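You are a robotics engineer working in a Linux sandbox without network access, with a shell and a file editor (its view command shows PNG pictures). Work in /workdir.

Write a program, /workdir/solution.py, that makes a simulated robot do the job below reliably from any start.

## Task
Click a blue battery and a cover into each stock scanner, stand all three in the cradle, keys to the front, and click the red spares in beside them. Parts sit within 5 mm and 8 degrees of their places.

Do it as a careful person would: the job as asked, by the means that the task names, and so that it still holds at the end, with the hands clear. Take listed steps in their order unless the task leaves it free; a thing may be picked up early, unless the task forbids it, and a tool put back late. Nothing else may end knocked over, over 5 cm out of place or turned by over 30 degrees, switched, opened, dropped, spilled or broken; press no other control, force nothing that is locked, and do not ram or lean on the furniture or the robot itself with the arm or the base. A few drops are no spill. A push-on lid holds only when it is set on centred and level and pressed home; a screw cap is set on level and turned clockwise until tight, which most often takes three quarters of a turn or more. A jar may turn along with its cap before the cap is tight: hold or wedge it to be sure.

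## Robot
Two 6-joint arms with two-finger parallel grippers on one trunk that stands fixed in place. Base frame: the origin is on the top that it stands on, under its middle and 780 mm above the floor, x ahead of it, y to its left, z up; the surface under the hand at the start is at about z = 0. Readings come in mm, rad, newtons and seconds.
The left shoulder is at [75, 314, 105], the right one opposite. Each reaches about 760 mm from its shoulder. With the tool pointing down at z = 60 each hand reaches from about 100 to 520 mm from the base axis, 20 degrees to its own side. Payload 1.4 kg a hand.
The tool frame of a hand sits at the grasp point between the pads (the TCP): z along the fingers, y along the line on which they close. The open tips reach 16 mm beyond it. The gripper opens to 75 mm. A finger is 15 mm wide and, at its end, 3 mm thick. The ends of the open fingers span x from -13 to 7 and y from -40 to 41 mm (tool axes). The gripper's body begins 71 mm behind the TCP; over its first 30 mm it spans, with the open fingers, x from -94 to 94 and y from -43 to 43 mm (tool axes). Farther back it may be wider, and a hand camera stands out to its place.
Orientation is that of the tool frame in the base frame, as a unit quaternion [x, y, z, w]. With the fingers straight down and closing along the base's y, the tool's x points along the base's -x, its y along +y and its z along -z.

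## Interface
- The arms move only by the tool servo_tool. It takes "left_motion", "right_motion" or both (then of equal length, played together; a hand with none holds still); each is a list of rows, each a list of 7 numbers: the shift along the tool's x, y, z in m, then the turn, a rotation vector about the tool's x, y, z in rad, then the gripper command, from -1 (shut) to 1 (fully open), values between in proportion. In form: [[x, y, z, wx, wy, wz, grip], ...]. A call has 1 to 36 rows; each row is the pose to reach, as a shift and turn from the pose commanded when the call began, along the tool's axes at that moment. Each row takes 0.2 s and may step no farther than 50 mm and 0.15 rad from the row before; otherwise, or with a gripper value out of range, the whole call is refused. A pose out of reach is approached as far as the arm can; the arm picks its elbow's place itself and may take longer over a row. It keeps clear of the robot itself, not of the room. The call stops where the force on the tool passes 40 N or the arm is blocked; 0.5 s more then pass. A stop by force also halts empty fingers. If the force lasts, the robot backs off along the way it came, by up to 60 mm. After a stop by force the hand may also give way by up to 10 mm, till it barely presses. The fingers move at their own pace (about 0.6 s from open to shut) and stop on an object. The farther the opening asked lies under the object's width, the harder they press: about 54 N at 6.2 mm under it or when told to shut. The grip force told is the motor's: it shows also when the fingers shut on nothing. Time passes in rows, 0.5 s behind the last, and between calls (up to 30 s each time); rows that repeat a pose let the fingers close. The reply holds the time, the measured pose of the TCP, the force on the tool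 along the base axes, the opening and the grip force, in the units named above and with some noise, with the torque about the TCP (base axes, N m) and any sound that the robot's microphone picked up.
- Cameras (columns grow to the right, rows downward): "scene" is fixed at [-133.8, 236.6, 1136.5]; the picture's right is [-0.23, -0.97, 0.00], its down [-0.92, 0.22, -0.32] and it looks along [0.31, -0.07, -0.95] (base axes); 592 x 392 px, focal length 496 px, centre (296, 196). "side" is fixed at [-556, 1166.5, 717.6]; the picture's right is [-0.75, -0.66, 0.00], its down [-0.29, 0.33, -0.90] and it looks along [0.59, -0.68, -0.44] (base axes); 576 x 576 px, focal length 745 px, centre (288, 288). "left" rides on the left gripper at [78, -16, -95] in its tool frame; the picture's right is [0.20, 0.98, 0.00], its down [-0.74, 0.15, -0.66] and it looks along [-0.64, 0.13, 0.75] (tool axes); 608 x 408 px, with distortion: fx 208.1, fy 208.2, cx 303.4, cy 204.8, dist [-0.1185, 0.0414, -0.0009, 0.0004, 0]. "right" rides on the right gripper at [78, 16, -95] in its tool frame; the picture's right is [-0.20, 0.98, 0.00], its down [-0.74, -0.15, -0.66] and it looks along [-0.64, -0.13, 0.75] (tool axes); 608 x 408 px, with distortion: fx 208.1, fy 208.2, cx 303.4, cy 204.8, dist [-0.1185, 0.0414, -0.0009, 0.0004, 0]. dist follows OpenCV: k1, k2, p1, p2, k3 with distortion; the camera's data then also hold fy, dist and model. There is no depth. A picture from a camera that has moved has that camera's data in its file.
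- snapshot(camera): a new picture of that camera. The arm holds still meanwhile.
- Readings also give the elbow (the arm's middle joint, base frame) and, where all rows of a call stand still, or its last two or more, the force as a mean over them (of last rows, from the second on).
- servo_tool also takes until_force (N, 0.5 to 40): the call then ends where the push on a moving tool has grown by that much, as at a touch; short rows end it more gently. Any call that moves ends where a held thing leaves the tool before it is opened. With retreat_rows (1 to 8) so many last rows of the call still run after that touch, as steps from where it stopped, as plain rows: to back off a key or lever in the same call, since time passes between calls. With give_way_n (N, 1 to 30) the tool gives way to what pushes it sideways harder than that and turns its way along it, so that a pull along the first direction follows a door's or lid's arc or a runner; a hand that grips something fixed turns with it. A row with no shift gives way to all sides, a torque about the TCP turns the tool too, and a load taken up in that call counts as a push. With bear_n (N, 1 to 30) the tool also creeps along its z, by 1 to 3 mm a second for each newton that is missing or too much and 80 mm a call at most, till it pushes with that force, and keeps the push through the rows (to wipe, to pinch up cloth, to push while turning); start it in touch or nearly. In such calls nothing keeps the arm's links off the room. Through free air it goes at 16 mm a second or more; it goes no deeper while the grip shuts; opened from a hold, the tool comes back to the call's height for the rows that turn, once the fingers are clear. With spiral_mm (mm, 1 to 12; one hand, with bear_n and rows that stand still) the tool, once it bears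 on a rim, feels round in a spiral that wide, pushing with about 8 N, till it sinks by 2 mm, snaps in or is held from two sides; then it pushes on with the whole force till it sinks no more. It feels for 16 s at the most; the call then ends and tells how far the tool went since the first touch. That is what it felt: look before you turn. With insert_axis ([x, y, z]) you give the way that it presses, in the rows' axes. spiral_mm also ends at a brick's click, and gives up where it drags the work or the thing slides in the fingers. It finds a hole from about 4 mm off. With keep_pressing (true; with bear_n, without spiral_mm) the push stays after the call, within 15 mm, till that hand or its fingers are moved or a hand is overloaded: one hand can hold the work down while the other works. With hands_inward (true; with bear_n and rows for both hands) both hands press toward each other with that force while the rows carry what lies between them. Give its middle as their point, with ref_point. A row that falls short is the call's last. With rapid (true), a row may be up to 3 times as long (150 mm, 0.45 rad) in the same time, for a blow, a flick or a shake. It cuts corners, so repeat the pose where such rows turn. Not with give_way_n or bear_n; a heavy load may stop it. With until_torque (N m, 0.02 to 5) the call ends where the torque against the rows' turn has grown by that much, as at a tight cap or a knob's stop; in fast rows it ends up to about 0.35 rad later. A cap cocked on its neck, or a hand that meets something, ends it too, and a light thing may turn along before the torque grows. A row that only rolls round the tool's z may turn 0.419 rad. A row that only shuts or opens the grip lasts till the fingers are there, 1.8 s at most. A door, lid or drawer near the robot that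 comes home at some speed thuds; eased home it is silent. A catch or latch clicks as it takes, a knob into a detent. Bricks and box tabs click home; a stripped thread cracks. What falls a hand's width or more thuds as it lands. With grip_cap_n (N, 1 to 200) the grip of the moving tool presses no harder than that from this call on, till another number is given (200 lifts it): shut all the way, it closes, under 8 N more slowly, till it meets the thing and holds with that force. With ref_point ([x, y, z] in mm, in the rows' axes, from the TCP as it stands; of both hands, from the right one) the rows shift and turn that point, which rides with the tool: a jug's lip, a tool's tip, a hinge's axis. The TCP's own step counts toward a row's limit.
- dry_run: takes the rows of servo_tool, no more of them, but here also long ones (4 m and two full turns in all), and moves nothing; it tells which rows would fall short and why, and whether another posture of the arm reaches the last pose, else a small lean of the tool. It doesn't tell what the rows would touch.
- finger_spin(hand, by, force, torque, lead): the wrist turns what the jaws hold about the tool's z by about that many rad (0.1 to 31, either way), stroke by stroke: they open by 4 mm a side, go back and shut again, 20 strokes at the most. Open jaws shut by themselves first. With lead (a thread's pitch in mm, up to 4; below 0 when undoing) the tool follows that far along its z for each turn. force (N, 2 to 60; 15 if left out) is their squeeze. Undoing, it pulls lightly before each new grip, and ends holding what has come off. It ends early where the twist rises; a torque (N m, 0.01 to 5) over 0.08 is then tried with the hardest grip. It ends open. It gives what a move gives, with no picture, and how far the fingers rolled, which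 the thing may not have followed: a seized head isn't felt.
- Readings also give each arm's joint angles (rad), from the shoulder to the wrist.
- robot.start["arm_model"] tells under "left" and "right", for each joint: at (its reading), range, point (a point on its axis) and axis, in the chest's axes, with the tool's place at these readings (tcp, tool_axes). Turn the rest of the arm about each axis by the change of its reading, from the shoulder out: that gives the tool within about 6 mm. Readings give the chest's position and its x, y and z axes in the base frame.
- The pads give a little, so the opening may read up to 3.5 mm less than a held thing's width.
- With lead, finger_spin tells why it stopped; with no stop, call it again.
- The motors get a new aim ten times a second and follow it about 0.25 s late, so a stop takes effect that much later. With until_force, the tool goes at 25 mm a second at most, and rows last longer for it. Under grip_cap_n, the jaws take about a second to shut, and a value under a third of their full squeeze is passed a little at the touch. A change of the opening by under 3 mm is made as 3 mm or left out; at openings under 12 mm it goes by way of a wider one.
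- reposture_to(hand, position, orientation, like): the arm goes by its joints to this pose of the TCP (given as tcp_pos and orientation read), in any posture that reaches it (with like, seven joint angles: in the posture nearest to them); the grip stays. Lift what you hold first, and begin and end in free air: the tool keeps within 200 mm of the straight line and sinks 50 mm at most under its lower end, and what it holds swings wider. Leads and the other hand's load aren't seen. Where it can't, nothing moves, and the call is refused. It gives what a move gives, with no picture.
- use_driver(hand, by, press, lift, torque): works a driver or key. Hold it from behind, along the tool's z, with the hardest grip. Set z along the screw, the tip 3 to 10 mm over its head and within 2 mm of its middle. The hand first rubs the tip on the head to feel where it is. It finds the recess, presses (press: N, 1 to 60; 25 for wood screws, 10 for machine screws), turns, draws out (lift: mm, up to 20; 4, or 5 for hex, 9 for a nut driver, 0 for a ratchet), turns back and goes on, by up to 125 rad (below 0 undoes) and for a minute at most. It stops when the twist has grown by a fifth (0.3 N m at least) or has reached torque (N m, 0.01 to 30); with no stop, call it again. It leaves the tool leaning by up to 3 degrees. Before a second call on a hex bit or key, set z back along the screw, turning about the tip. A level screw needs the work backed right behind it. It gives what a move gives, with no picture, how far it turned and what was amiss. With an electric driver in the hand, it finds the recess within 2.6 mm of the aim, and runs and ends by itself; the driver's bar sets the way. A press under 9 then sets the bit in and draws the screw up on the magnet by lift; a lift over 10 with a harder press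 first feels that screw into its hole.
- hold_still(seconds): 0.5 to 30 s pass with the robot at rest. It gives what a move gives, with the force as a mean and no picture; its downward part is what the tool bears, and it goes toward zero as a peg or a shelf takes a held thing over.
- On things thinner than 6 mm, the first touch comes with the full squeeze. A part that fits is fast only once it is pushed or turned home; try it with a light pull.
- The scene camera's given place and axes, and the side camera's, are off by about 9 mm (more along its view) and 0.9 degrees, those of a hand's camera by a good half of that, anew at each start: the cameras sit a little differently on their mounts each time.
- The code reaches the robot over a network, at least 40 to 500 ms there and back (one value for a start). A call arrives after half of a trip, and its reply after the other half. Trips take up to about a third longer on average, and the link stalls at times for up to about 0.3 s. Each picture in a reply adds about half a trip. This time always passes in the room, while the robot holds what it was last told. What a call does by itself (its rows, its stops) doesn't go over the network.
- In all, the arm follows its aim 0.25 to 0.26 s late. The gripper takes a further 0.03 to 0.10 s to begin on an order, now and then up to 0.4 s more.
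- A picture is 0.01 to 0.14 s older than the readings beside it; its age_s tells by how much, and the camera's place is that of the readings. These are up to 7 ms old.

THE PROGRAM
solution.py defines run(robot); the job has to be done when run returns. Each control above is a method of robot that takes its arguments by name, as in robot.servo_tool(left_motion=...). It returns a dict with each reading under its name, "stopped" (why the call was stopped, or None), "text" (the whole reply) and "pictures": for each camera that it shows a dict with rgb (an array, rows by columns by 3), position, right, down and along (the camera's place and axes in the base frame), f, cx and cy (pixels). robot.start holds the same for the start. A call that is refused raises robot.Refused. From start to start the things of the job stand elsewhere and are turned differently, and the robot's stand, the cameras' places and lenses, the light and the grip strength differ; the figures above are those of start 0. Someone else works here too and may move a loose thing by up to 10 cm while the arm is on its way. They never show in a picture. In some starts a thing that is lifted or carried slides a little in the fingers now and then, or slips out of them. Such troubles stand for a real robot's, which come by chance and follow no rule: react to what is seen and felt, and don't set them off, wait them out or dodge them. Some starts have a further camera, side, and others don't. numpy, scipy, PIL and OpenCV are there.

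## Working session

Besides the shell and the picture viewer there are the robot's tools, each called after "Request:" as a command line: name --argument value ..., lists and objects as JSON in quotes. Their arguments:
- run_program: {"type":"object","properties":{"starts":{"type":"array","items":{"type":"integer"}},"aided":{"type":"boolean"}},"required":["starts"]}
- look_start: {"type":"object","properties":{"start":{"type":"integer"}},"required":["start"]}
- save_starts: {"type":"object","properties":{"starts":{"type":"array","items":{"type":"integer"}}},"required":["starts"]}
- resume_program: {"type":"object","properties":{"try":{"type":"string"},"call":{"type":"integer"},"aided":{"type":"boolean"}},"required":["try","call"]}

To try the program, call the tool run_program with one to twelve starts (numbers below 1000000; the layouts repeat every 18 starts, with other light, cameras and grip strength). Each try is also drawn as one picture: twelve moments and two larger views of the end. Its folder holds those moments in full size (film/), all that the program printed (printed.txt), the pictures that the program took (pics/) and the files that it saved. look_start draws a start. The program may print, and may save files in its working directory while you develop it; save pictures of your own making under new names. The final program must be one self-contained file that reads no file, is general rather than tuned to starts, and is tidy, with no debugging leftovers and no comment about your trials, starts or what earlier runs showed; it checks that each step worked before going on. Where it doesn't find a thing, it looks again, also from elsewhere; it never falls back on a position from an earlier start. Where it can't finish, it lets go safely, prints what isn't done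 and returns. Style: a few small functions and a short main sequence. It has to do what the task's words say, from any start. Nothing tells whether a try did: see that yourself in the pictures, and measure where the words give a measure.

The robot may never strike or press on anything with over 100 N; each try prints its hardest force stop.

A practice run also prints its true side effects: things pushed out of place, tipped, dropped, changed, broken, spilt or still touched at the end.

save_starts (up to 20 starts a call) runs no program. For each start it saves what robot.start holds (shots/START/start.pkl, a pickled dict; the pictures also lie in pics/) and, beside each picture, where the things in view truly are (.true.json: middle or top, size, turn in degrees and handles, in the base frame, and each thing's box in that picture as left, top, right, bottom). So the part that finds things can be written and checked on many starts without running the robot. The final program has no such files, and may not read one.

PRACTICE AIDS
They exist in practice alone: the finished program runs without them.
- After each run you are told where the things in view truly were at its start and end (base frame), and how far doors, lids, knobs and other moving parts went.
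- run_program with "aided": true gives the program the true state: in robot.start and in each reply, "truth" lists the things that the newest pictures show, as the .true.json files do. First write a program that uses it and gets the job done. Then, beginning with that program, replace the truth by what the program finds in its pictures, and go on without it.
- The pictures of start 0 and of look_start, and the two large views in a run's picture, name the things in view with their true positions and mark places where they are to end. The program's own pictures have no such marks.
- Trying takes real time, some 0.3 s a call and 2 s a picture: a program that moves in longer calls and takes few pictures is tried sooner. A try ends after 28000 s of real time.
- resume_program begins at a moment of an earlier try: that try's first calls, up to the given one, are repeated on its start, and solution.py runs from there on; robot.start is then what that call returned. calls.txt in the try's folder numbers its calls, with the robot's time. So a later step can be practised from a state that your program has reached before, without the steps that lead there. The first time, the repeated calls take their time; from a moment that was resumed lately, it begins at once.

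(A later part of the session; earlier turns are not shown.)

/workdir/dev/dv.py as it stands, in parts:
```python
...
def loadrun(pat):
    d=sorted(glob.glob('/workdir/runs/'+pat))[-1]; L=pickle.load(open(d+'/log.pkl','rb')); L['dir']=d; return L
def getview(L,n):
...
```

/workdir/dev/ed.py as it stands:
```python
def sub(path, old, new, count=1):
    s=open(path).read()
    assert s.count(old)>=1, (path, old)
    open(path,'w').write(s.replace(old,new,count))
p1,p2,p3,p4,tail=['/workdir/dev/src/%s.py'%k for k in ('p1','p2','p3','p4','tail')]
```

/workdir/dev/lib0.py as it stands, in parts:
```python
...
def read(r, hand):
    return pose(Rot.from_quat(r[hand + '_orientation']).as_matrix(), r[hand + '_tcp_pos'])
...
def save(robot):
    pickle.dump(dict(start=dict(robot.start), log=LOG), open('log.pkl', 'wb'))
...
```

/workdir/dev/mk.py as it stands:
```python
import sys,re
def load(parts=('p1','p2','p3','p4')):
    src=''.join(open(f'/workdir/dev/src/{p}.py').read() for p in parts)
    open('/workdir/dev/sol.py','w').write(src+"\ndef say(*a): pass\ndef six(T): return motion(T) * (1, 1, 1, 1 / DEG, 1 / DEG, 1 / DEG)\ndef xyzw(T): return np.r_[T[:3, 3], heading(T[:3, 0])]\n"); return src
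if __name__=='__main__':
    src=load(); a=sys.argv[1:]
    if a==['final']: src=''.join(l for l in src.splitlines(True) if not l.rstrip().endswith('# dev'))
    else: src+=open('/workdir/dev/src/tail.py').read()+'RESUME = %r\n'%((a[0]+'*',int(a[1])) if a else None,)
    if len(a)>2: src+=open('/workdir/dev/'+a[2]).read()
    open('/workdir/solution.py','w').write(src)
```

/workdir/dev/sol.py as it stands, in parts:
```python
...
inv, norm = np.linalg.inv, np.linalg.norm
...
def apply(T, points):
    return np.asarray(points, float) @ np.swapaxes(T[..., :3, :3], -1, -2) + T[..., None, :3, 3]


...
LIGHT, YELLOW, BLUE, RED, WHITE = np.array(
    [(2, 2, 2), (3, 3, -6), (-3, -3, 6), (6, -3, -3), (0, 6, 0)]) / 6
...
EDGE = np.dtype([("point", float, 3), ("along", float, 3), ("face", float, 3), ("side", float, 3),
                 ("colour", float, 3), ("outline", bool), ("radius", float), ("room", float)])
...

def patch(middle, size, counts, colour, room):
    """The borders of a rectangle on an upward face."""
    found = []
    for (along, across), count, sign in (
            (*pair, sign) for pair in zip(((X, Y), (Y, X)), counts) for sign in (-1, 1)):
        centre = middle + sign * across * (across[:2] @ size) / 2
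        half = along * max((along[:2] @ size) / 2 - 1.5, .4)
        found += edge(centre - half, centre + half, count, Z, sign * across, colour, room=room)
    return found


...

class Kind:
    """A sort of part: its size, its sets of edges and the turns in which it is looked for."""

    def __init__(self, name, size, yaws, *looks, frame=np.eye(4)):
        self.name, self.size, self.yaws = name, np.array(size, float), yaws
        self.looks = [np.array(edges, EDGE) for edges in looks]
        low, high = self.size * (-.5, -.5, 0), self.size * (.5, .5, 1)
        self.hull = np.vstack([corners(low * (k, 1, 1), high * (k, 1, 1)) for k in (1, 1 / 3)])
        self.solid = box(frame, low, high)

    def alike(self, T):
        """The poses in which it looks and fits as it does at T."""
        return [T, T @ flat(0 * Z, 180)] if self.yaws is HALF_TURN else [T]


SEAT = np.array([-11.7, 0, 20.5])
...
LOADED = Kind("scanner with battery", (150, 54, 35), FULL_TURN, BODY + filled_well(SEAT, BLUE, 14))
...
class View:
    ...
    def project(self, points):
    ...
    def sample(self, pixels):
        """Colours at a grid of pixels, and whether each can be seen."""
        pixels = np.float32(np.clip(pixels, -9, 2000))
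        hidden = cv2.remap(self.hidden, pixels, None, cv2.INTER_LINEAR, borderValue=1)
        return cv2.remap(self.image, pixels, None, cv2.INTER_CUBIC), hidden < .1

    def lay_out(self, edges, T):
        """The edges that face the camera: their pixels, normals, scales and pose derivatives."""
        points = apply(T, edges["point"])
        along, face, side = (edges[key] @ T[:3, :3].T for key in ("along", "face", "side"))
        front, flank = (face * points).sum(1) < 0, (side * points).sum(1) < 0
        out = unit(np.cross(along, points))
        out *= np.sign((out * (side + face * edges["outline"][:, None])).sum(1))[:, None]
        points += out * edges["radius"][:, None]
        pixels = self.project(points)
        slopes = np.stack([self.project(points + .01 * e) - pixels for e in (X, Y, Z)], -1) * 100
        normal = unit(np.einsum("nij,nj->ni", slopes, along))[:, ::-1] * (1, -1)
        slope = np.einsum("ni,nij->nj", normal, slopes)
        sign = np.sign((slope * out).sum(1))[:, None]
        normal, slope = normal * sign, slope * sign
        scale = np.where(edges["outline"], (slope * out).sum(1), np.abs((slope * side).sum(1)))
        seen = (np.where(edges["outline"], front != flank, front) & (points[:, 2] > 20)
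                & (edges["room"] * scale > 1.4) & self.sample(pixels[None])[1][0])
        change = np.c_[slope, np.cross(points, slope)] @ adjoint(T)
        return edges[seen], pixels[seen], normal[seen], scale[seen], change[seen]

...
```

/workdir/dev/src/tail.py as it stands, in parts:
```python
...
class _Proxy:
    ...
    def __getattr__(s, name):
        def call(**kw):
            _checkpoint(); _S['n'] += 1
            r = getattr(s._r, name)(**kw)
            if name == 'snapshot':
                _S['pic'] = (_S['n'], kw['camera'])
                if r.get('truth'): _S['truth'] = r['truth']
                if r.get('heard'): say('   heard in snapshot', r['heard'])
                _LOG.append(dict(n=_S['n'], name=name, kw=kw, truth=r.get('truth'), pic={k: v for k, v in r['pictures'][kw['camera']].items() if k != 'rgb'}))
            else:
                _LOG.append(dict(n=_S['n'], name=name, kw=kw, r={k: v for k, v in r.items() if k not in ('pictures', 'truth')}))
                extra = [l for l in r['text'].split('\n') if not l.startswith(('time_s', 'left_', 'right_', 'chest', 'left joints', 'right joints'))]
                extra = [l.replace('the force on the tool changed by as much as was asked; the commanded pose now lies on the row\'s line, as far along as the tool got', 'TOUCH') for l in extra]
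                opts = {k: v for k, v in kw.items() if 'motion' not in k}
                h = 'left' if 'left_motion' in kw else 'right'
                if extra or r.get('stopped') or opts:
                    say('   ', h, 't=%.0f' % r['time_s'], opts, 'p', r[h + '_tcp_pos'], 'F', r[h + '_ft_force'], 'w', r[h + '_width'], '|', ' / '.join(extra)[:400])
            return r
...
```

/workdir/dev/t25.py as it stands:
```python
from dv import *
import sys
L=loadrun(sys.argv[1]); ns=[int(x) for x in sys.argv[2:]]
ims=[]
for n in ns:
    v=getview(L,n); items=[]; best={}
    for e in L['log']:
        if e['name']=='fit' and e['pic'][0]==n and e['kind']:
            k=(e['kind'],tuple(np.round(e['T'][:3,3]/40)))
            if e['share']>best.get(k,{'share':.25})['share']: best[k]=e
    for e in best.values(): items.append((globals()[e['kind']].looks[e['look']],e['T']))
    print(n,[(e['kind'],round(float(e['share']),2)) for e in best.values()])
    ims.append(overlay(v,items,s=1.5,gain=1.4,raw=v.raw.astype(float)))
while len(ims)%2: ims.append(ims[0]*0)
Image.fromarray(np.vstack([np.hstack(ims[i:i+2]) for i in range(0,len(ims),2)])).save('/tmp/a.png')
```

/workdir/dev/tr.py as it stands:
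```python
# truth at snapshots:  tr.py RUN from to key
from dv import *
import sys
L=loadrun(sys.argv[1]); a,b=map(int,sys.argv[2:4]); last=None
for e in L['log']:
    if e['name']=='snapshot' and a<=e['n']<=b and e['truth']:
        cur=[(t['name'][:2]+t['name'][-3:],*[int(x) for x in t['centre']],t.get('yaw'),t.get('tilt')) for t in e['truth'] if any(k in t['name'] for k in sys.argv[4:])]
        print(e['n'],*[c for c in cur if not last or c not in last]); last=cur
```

```bash
cd /workdir/dev; python3 - <<'EOF'
from ed import *
sub(tail,"'chest', 'left joints', 'right joints'))]","'chest', 'left joints', 'right joints', 'stops so far'))]")
sub(tail,"opts = {k: v for k, v in kw.items() if 'motion' not in k}","opts = {k: v for k, v in kw.items() if 'motion' not in k and k != 'insert_axis'}")
EOF
rm -f /tmp/a.png; python3 t25.py 022_start6 312 317; cp /tmp/a.png /tmp/b.png; python3 t25.py 022_start1 312 315; python3 -c "
from PIL import Image; import numpy as np
Image.fromarray(np.vstack([np.array(Image.open('/tmp/b.png')),np.array(Image.open('/tmp/a.png'))])).save('/tmp/a.png')"; python3 tr.py 022_start6 288 323 stock cover | cut -c1-250
```

```text
312 [('COVER', 0.74), ('LOADED', 0.83)]
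317 [('COVER', 0.78), ('LOADED', 0.75)]
312 [('COVER', 0.81), ('LOADED', 0.62)]
315 [('COVER', 0.71), ('LOADED', 0.5)]
288 ('stner', 272, -10, 21, 179.0, 0) ('stner', 117, -5, 13, 180.0, 0) ('stner', 200, -6, 21, 179.0, 0) ('baver', 274, 0, 46, -1.0, 1) ('baver', 467, -162, 17, -90.0, 0) ('baver', 469, -245, 17, -90.0, 0)
301 ('stner', 273, -10, 21, 179.0, 0) ('baver', 273, 2, 37, -1.0, 0)
303
308 ('baver', 469, -247, 17, -90.0, 0)
310 ('baver', 468, -247, 50, -90.0, 0)
312 ('baver', 202, 0, 83, 0.0, 1)
317 ('baver', 201, 0, 58, -1.0, 1)
323 ('stner', 200, -6, 20, 179.0, 0) ('baver', 201, -1, 47, -1.0, 7)
```

View /tmp/a.png

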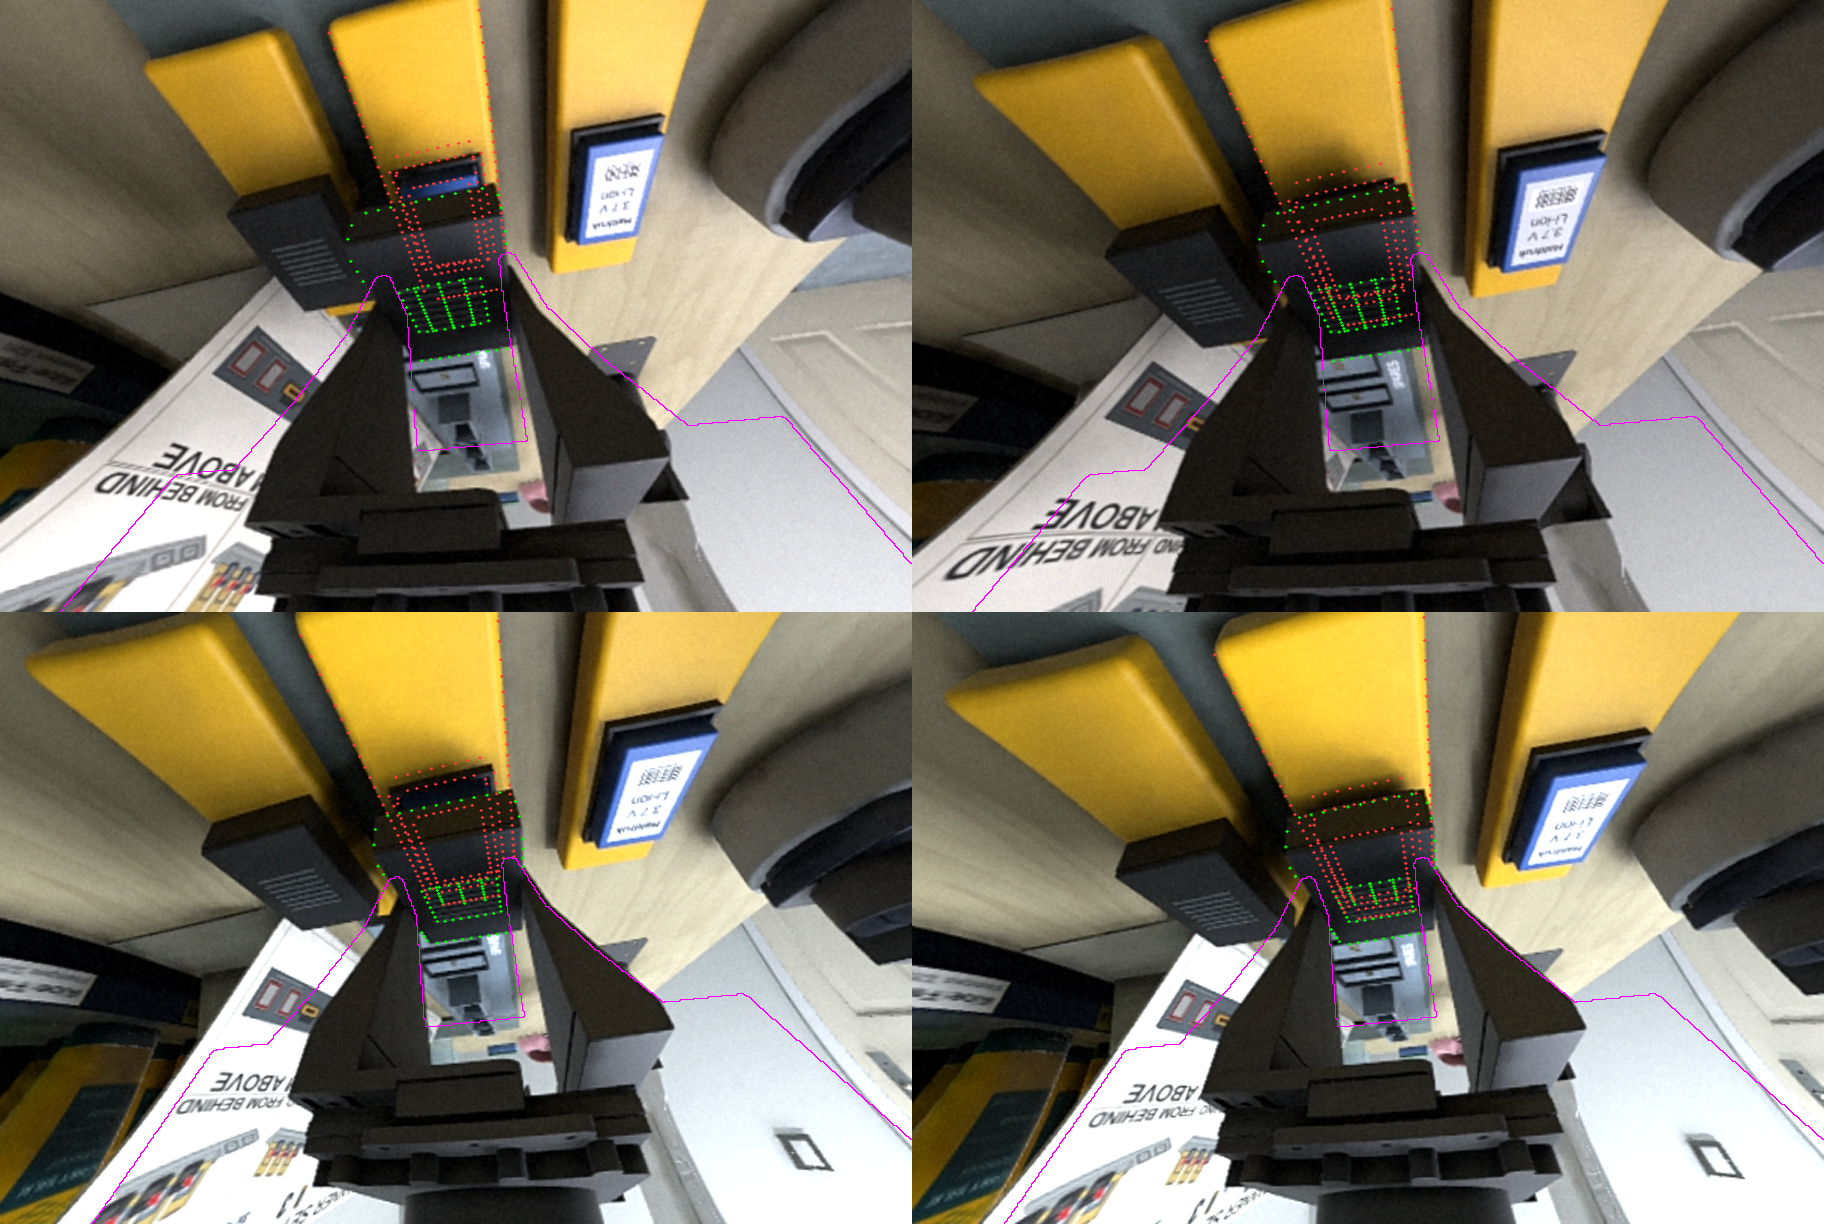

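```bash
cd /workdir/dev
rm -f /tmp/a.png; python3 - <<'EOF'
from dv import *
L=loadrun('022_start2')
ims=[cv2.resize(getview(L,n).raw,None,fx=1.4,fy=1.4) for n in (436,450,527,533)]
Image.fromarray(np.vstack([np.hstack(ims[:2]),np.hstack(ims[2:])])).save('/tmp/a.png')
EOF
```

```text
(no output)
```

View /tmp/a.png

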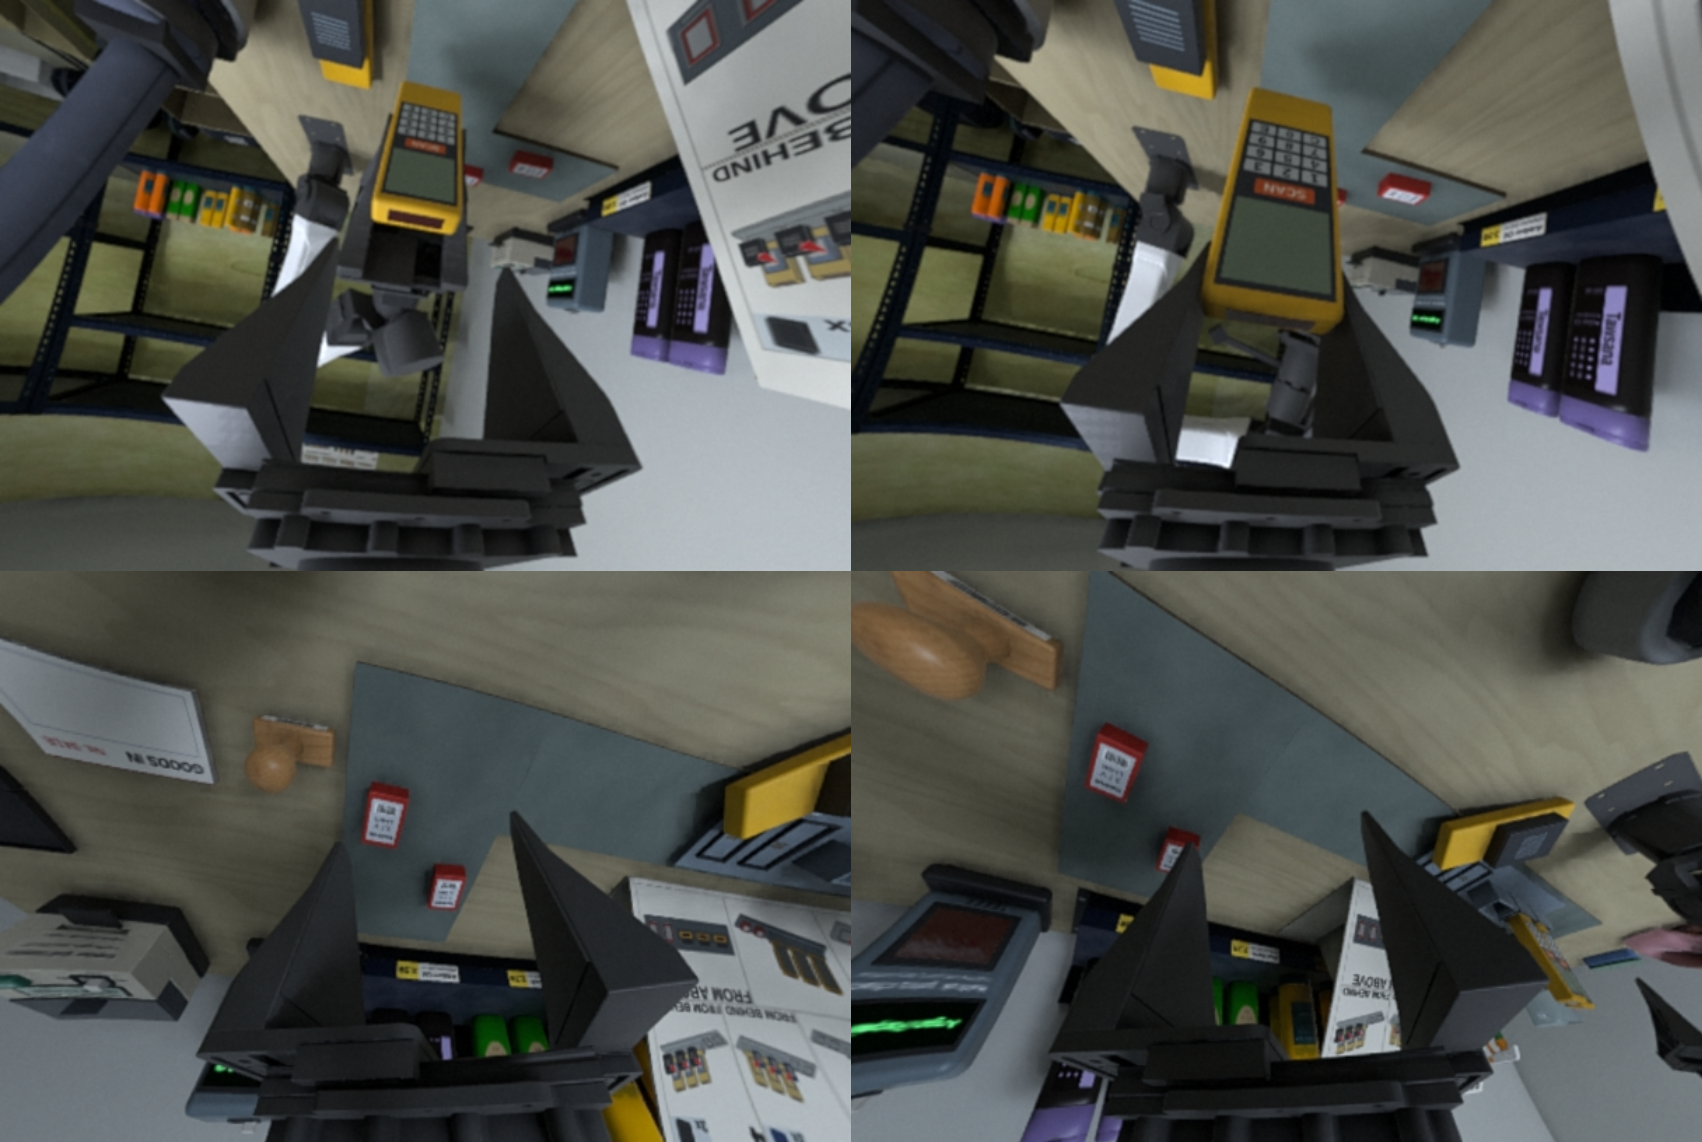

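```bash
cd /workdir/dev; rm -f /tmp/a.png; python3 - <<'EOF'
from dv import *
out=[]
for r,n in (('022_start2',450),('022_start2',436),('021_start4',361),('021_start4',407)):
    L=loadrun(r); v=getview(L,n)
    e=max((e for e in L['log'] if e['name']=='fit' and e['pic'][0]==n and e['kind']=='UPRIGHT'),key=lambda e:e['share']+e['spread'][0]/100)
    g=np.stack(np.meshgrid(np.arange(-80,80,.2),np.arange(-32,32,.2),0),-1)[:,:,0]
    im=v.sample(v.project(apply(e['T'],g)))[0]
    yel=im@np.float32(YELLOW)
    px=yel[110:210].mean(0); py=yel[:,150:550].mean(1)
    dx=np.gradient(px); dy=np.gradient(py)
    print(r,n,'panel x',-80+.2*(25+dx[25:150].argmin()),-80+.2*(550+dx[550:740].argmax()),'y',-32+.2*(35+dy[35:100].argmin()),-32+.2*(220+dy[220:285].argmax()))
    out.append(np.clip(im*1.5,0,255).astype(np.uint8))
Image.fromarray(np.vstack([np.hstack(out[:2]),np.hstack(out[2:])])).save('/tmp/a.png')
EOF
```

```text
022_start2 450 panel x -74.6 33.2 y -22.6 22.6
022_start2 436 panel x -68.2 36.2 y -22.2 22.0
021_start4 361 panel x -75.0 33.2 y -22.799999999999997 22.0
021_start4 407 panel x -74.6 33.2 y -22.6 22.6
```

View /tmp/a.png

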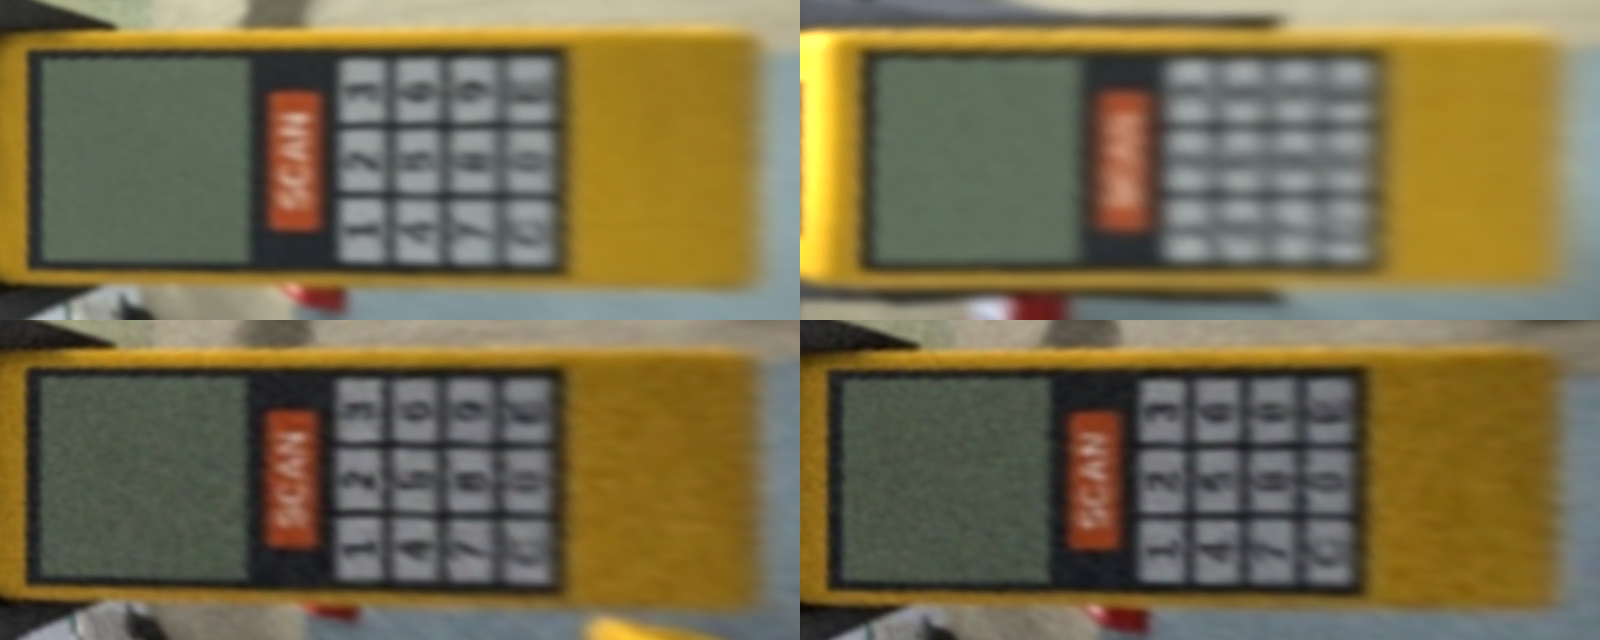

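```bash
cd /workdir/dev; python3 - <<'EOF'
from ed import *
sub(p2,'''def patch(middle, size, counts, colour, room):
    """The borders of a rectangle on an upward face."""''','''def patch(middle, size, counts, colour, room, face=Z):
    """The borders of a rectangle on a level face."""''')
sub(p2,"count, Z, sign * across, colour, room=room)","count, face, sign * across, colour, room=room)")
sub(p2,'''class Kind:
''','''def transformed(edges, T):
    edges = edges.copy()
    edges["point"] = apply(T, edges["point"])
    for key in ("along", "face", "side"):
        edges[key] = (edges[key] @ T[:3, :3].T).round(9)
    return edges


class Kind:
''')
sub(p2,'''        points = apply(T, edges["point"])
        along, face, side = (edges[key] @ T[:3, :3].T for key in ("along", "face", "side"))
''','''        if inv(T)[2, 3] < SEAT[2] / 2:  # from its key side, a scanner hides what is on its back
            edges = edges[edges["point"][:, 2] < SEAT[2] - 1]
        points, along, face, side = (transformed(edges, T)[key] for key in EDGE.names[:4])
''')
EOF
cat > t34.py <<'EOF'
from dv import *
import re
from scipy.optimize import minimize
data=[]
for r in ('022_start2','021_start4','022_start1','022_start6'):
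    L=loadrun(r); txt=open(L['dir']+'/dev.txt').read()
    for n in [int(x) for x in re.findall(r'\[(\d+)\] keys',txt)][:6]:
        v=getview(L,n); e=max((e for e in L['log'] if e['name']=='fit' and e['pic'][0]==n and e['kind']=='UPRIGHT'),key=lambda e:e['share'])
        g=np.stack(np.meshgrid(np.arange(-80,80,.2),np.arange(-32,32,.2),0),-1)[:,:,0]
        im=v.sample(v.project(apply(e['T'],g)))[0]; yel=im@np.float32(YELLOW); red=im@np.float32(RED)
        d=lambda a:np.gradient(gaussian_filter1d(a,2))
        dx=d(yel[110:210].mean(0)); dy=d(yel[:,150:550].mean(1)); rx=d(red[110:210].mean(0)); 
        a=250+rx[250:330].argmax(); b=330+rx[330:420].argmin(); ry=d(red[:,a+10:b-10].mean(1))
        row=[-80+.2*(25+dx[25:150].argmin()),-80+.2*(550+dx[550:740].argmax()),-32+.2*(35+dy[35:100].argmin()),-32+.2*(220+dy[220:285].argmax()),-80+.2*a,-80+.2*b,-32+.2*(70+ry[70:130].argmax()),-32+.2*(190+ry[190:250].argmin()),-80+.2*(700+dx[700:].argmin())]
        data.append(row+[inv(e['T'])[0,3]])
data=np.array(data); print(data[data[:,-1]<-150].round(1)); print(np.median(data[data[:,-1]<-150],0))
EOF
python3 t34.py
```

```text
[[ -68.4   36.6  -22.4   22.   -21.2   -9.8  -13.8   14.    71.  -195.8]
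 [ -68.    36.6  -22.6   22.4  -20.8   -9.8  -13.6   14.2   71.2 -160.3]
 [ -68.2   36.6  -22.4   22.2  -21.    -9.6  -13.6   14.2   71.8 -194.5]
 [ -67.8   36.6  -22.4   22.4  -20.8   -9.6  -13.6   14.    72.  -160.6]
 [ -68.2   36.8  -22.4   22.4  -20.8   -9.8  -13.6   13.8   72.  -198.8]
 [ -68.    36.6  -22.6   22.4  -20.6  -10.   -13.8   13.8   71.2 -164.1]
 [ -68.2   36.4  -22.4   22.4  -21.    -9.8  -13.8   13.8   71.  -199.5]
 [ -68.    36.8  -22.6   22.4  -20.6   -9.8  -13.6   14.    71.4 -162.2]
 [ -68.2   36.8  -22.4   22.2  -21.   -10.   -13.6   14.    71.4 -195.8]
 [ -68.    36.6  -22.6   22.6  -20.6   -9.8  -13.8   13.8   71.4 -160.7]
 [ -68.2   37.   -22.4   22.4  -20.8   -9.8  -13.6   14.2   71.8 -197.3]
 [ -68.    36.6  -22.6   22.6  -20.6   -9.8  -13.6   13.8   71.4 -162.1]
 [ -68.2   36.4  -22.4   22.2  -20.8  -10.2  -13.6   13.8   71.4 -200.8]
 [ -68.    36.6  -22.6   22.2  -20.8  -10.   -13.8   13.6   71.4 -165.8]
 [ -68.4   36.2  -22.4   22.2  -20.8  -10.2  -13.6   13.8   71.6 -201.8]
 [ -68.    36.6  -22.6   22.6  -20.6  -10.   -13.6   13.8   71.4 -166.1]]
[ -68.1    36.6   -22.4    22.4   -20.8    -9.8   -13.6    13.8    71.4  -180.29]
```

```bash
cd /workdir; wc -l dev/src/*.py dev/*.py | tail -60
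```

```text
   319 dev/src/p1.py
   313 dev/src/p2.py
   259 dev/src/p3.py
   365 dev/src/p4.py
   108 dev/src/tail.py
   109 dev/src/x1.py
    34 dev/src/x2.py
    30 dev/src/x3.py
   153 dev/ba0.py
    27 dev/dv.py
    12 dev/e1.py
    17 dev/e2.py
     5 dev/ed.py
    18 dev/exp.py
    82 dev/lib0.py
    10 dev/mk.py
  1260 dev/sol.py
    11 dev/t1.py
    34 dev/t10.py
    11 dev/t11.py
     9 dev/t12.py
    27 dev/t13.py
    16 dev/t14.py
    12 dev/t15.py
    24 dev/t16.py
    40 dev/t17.py
    21 dev/t18.py
    18 dev/t19.py
    27 dev/t2.py
    34 dev/t20.py
    11 dev/t21.py
    18 dev/t22.py
     7 dev/t23.py
    16 dev/t24.py
    15 dev/t25.py
    12 dev/t26.py
    16 dev/t27.py
    36 dev/t28.py
     8 dev/t29.py
    13 dev/t3.py
    15 dev/t30.py
    26 dev/t31.py
     8 dev/t32.py
    10 dev/t33.py
    16 dev/t34.py
    17 dev/t4.py
    14 dev/t5.py
    12 dev/t6.py
    21 dev/t7.py
    63 dev/t8.py
    37 dev/t9.py
     8 dev/tr.py
    44 dev/vis0.py
  3848 total
```

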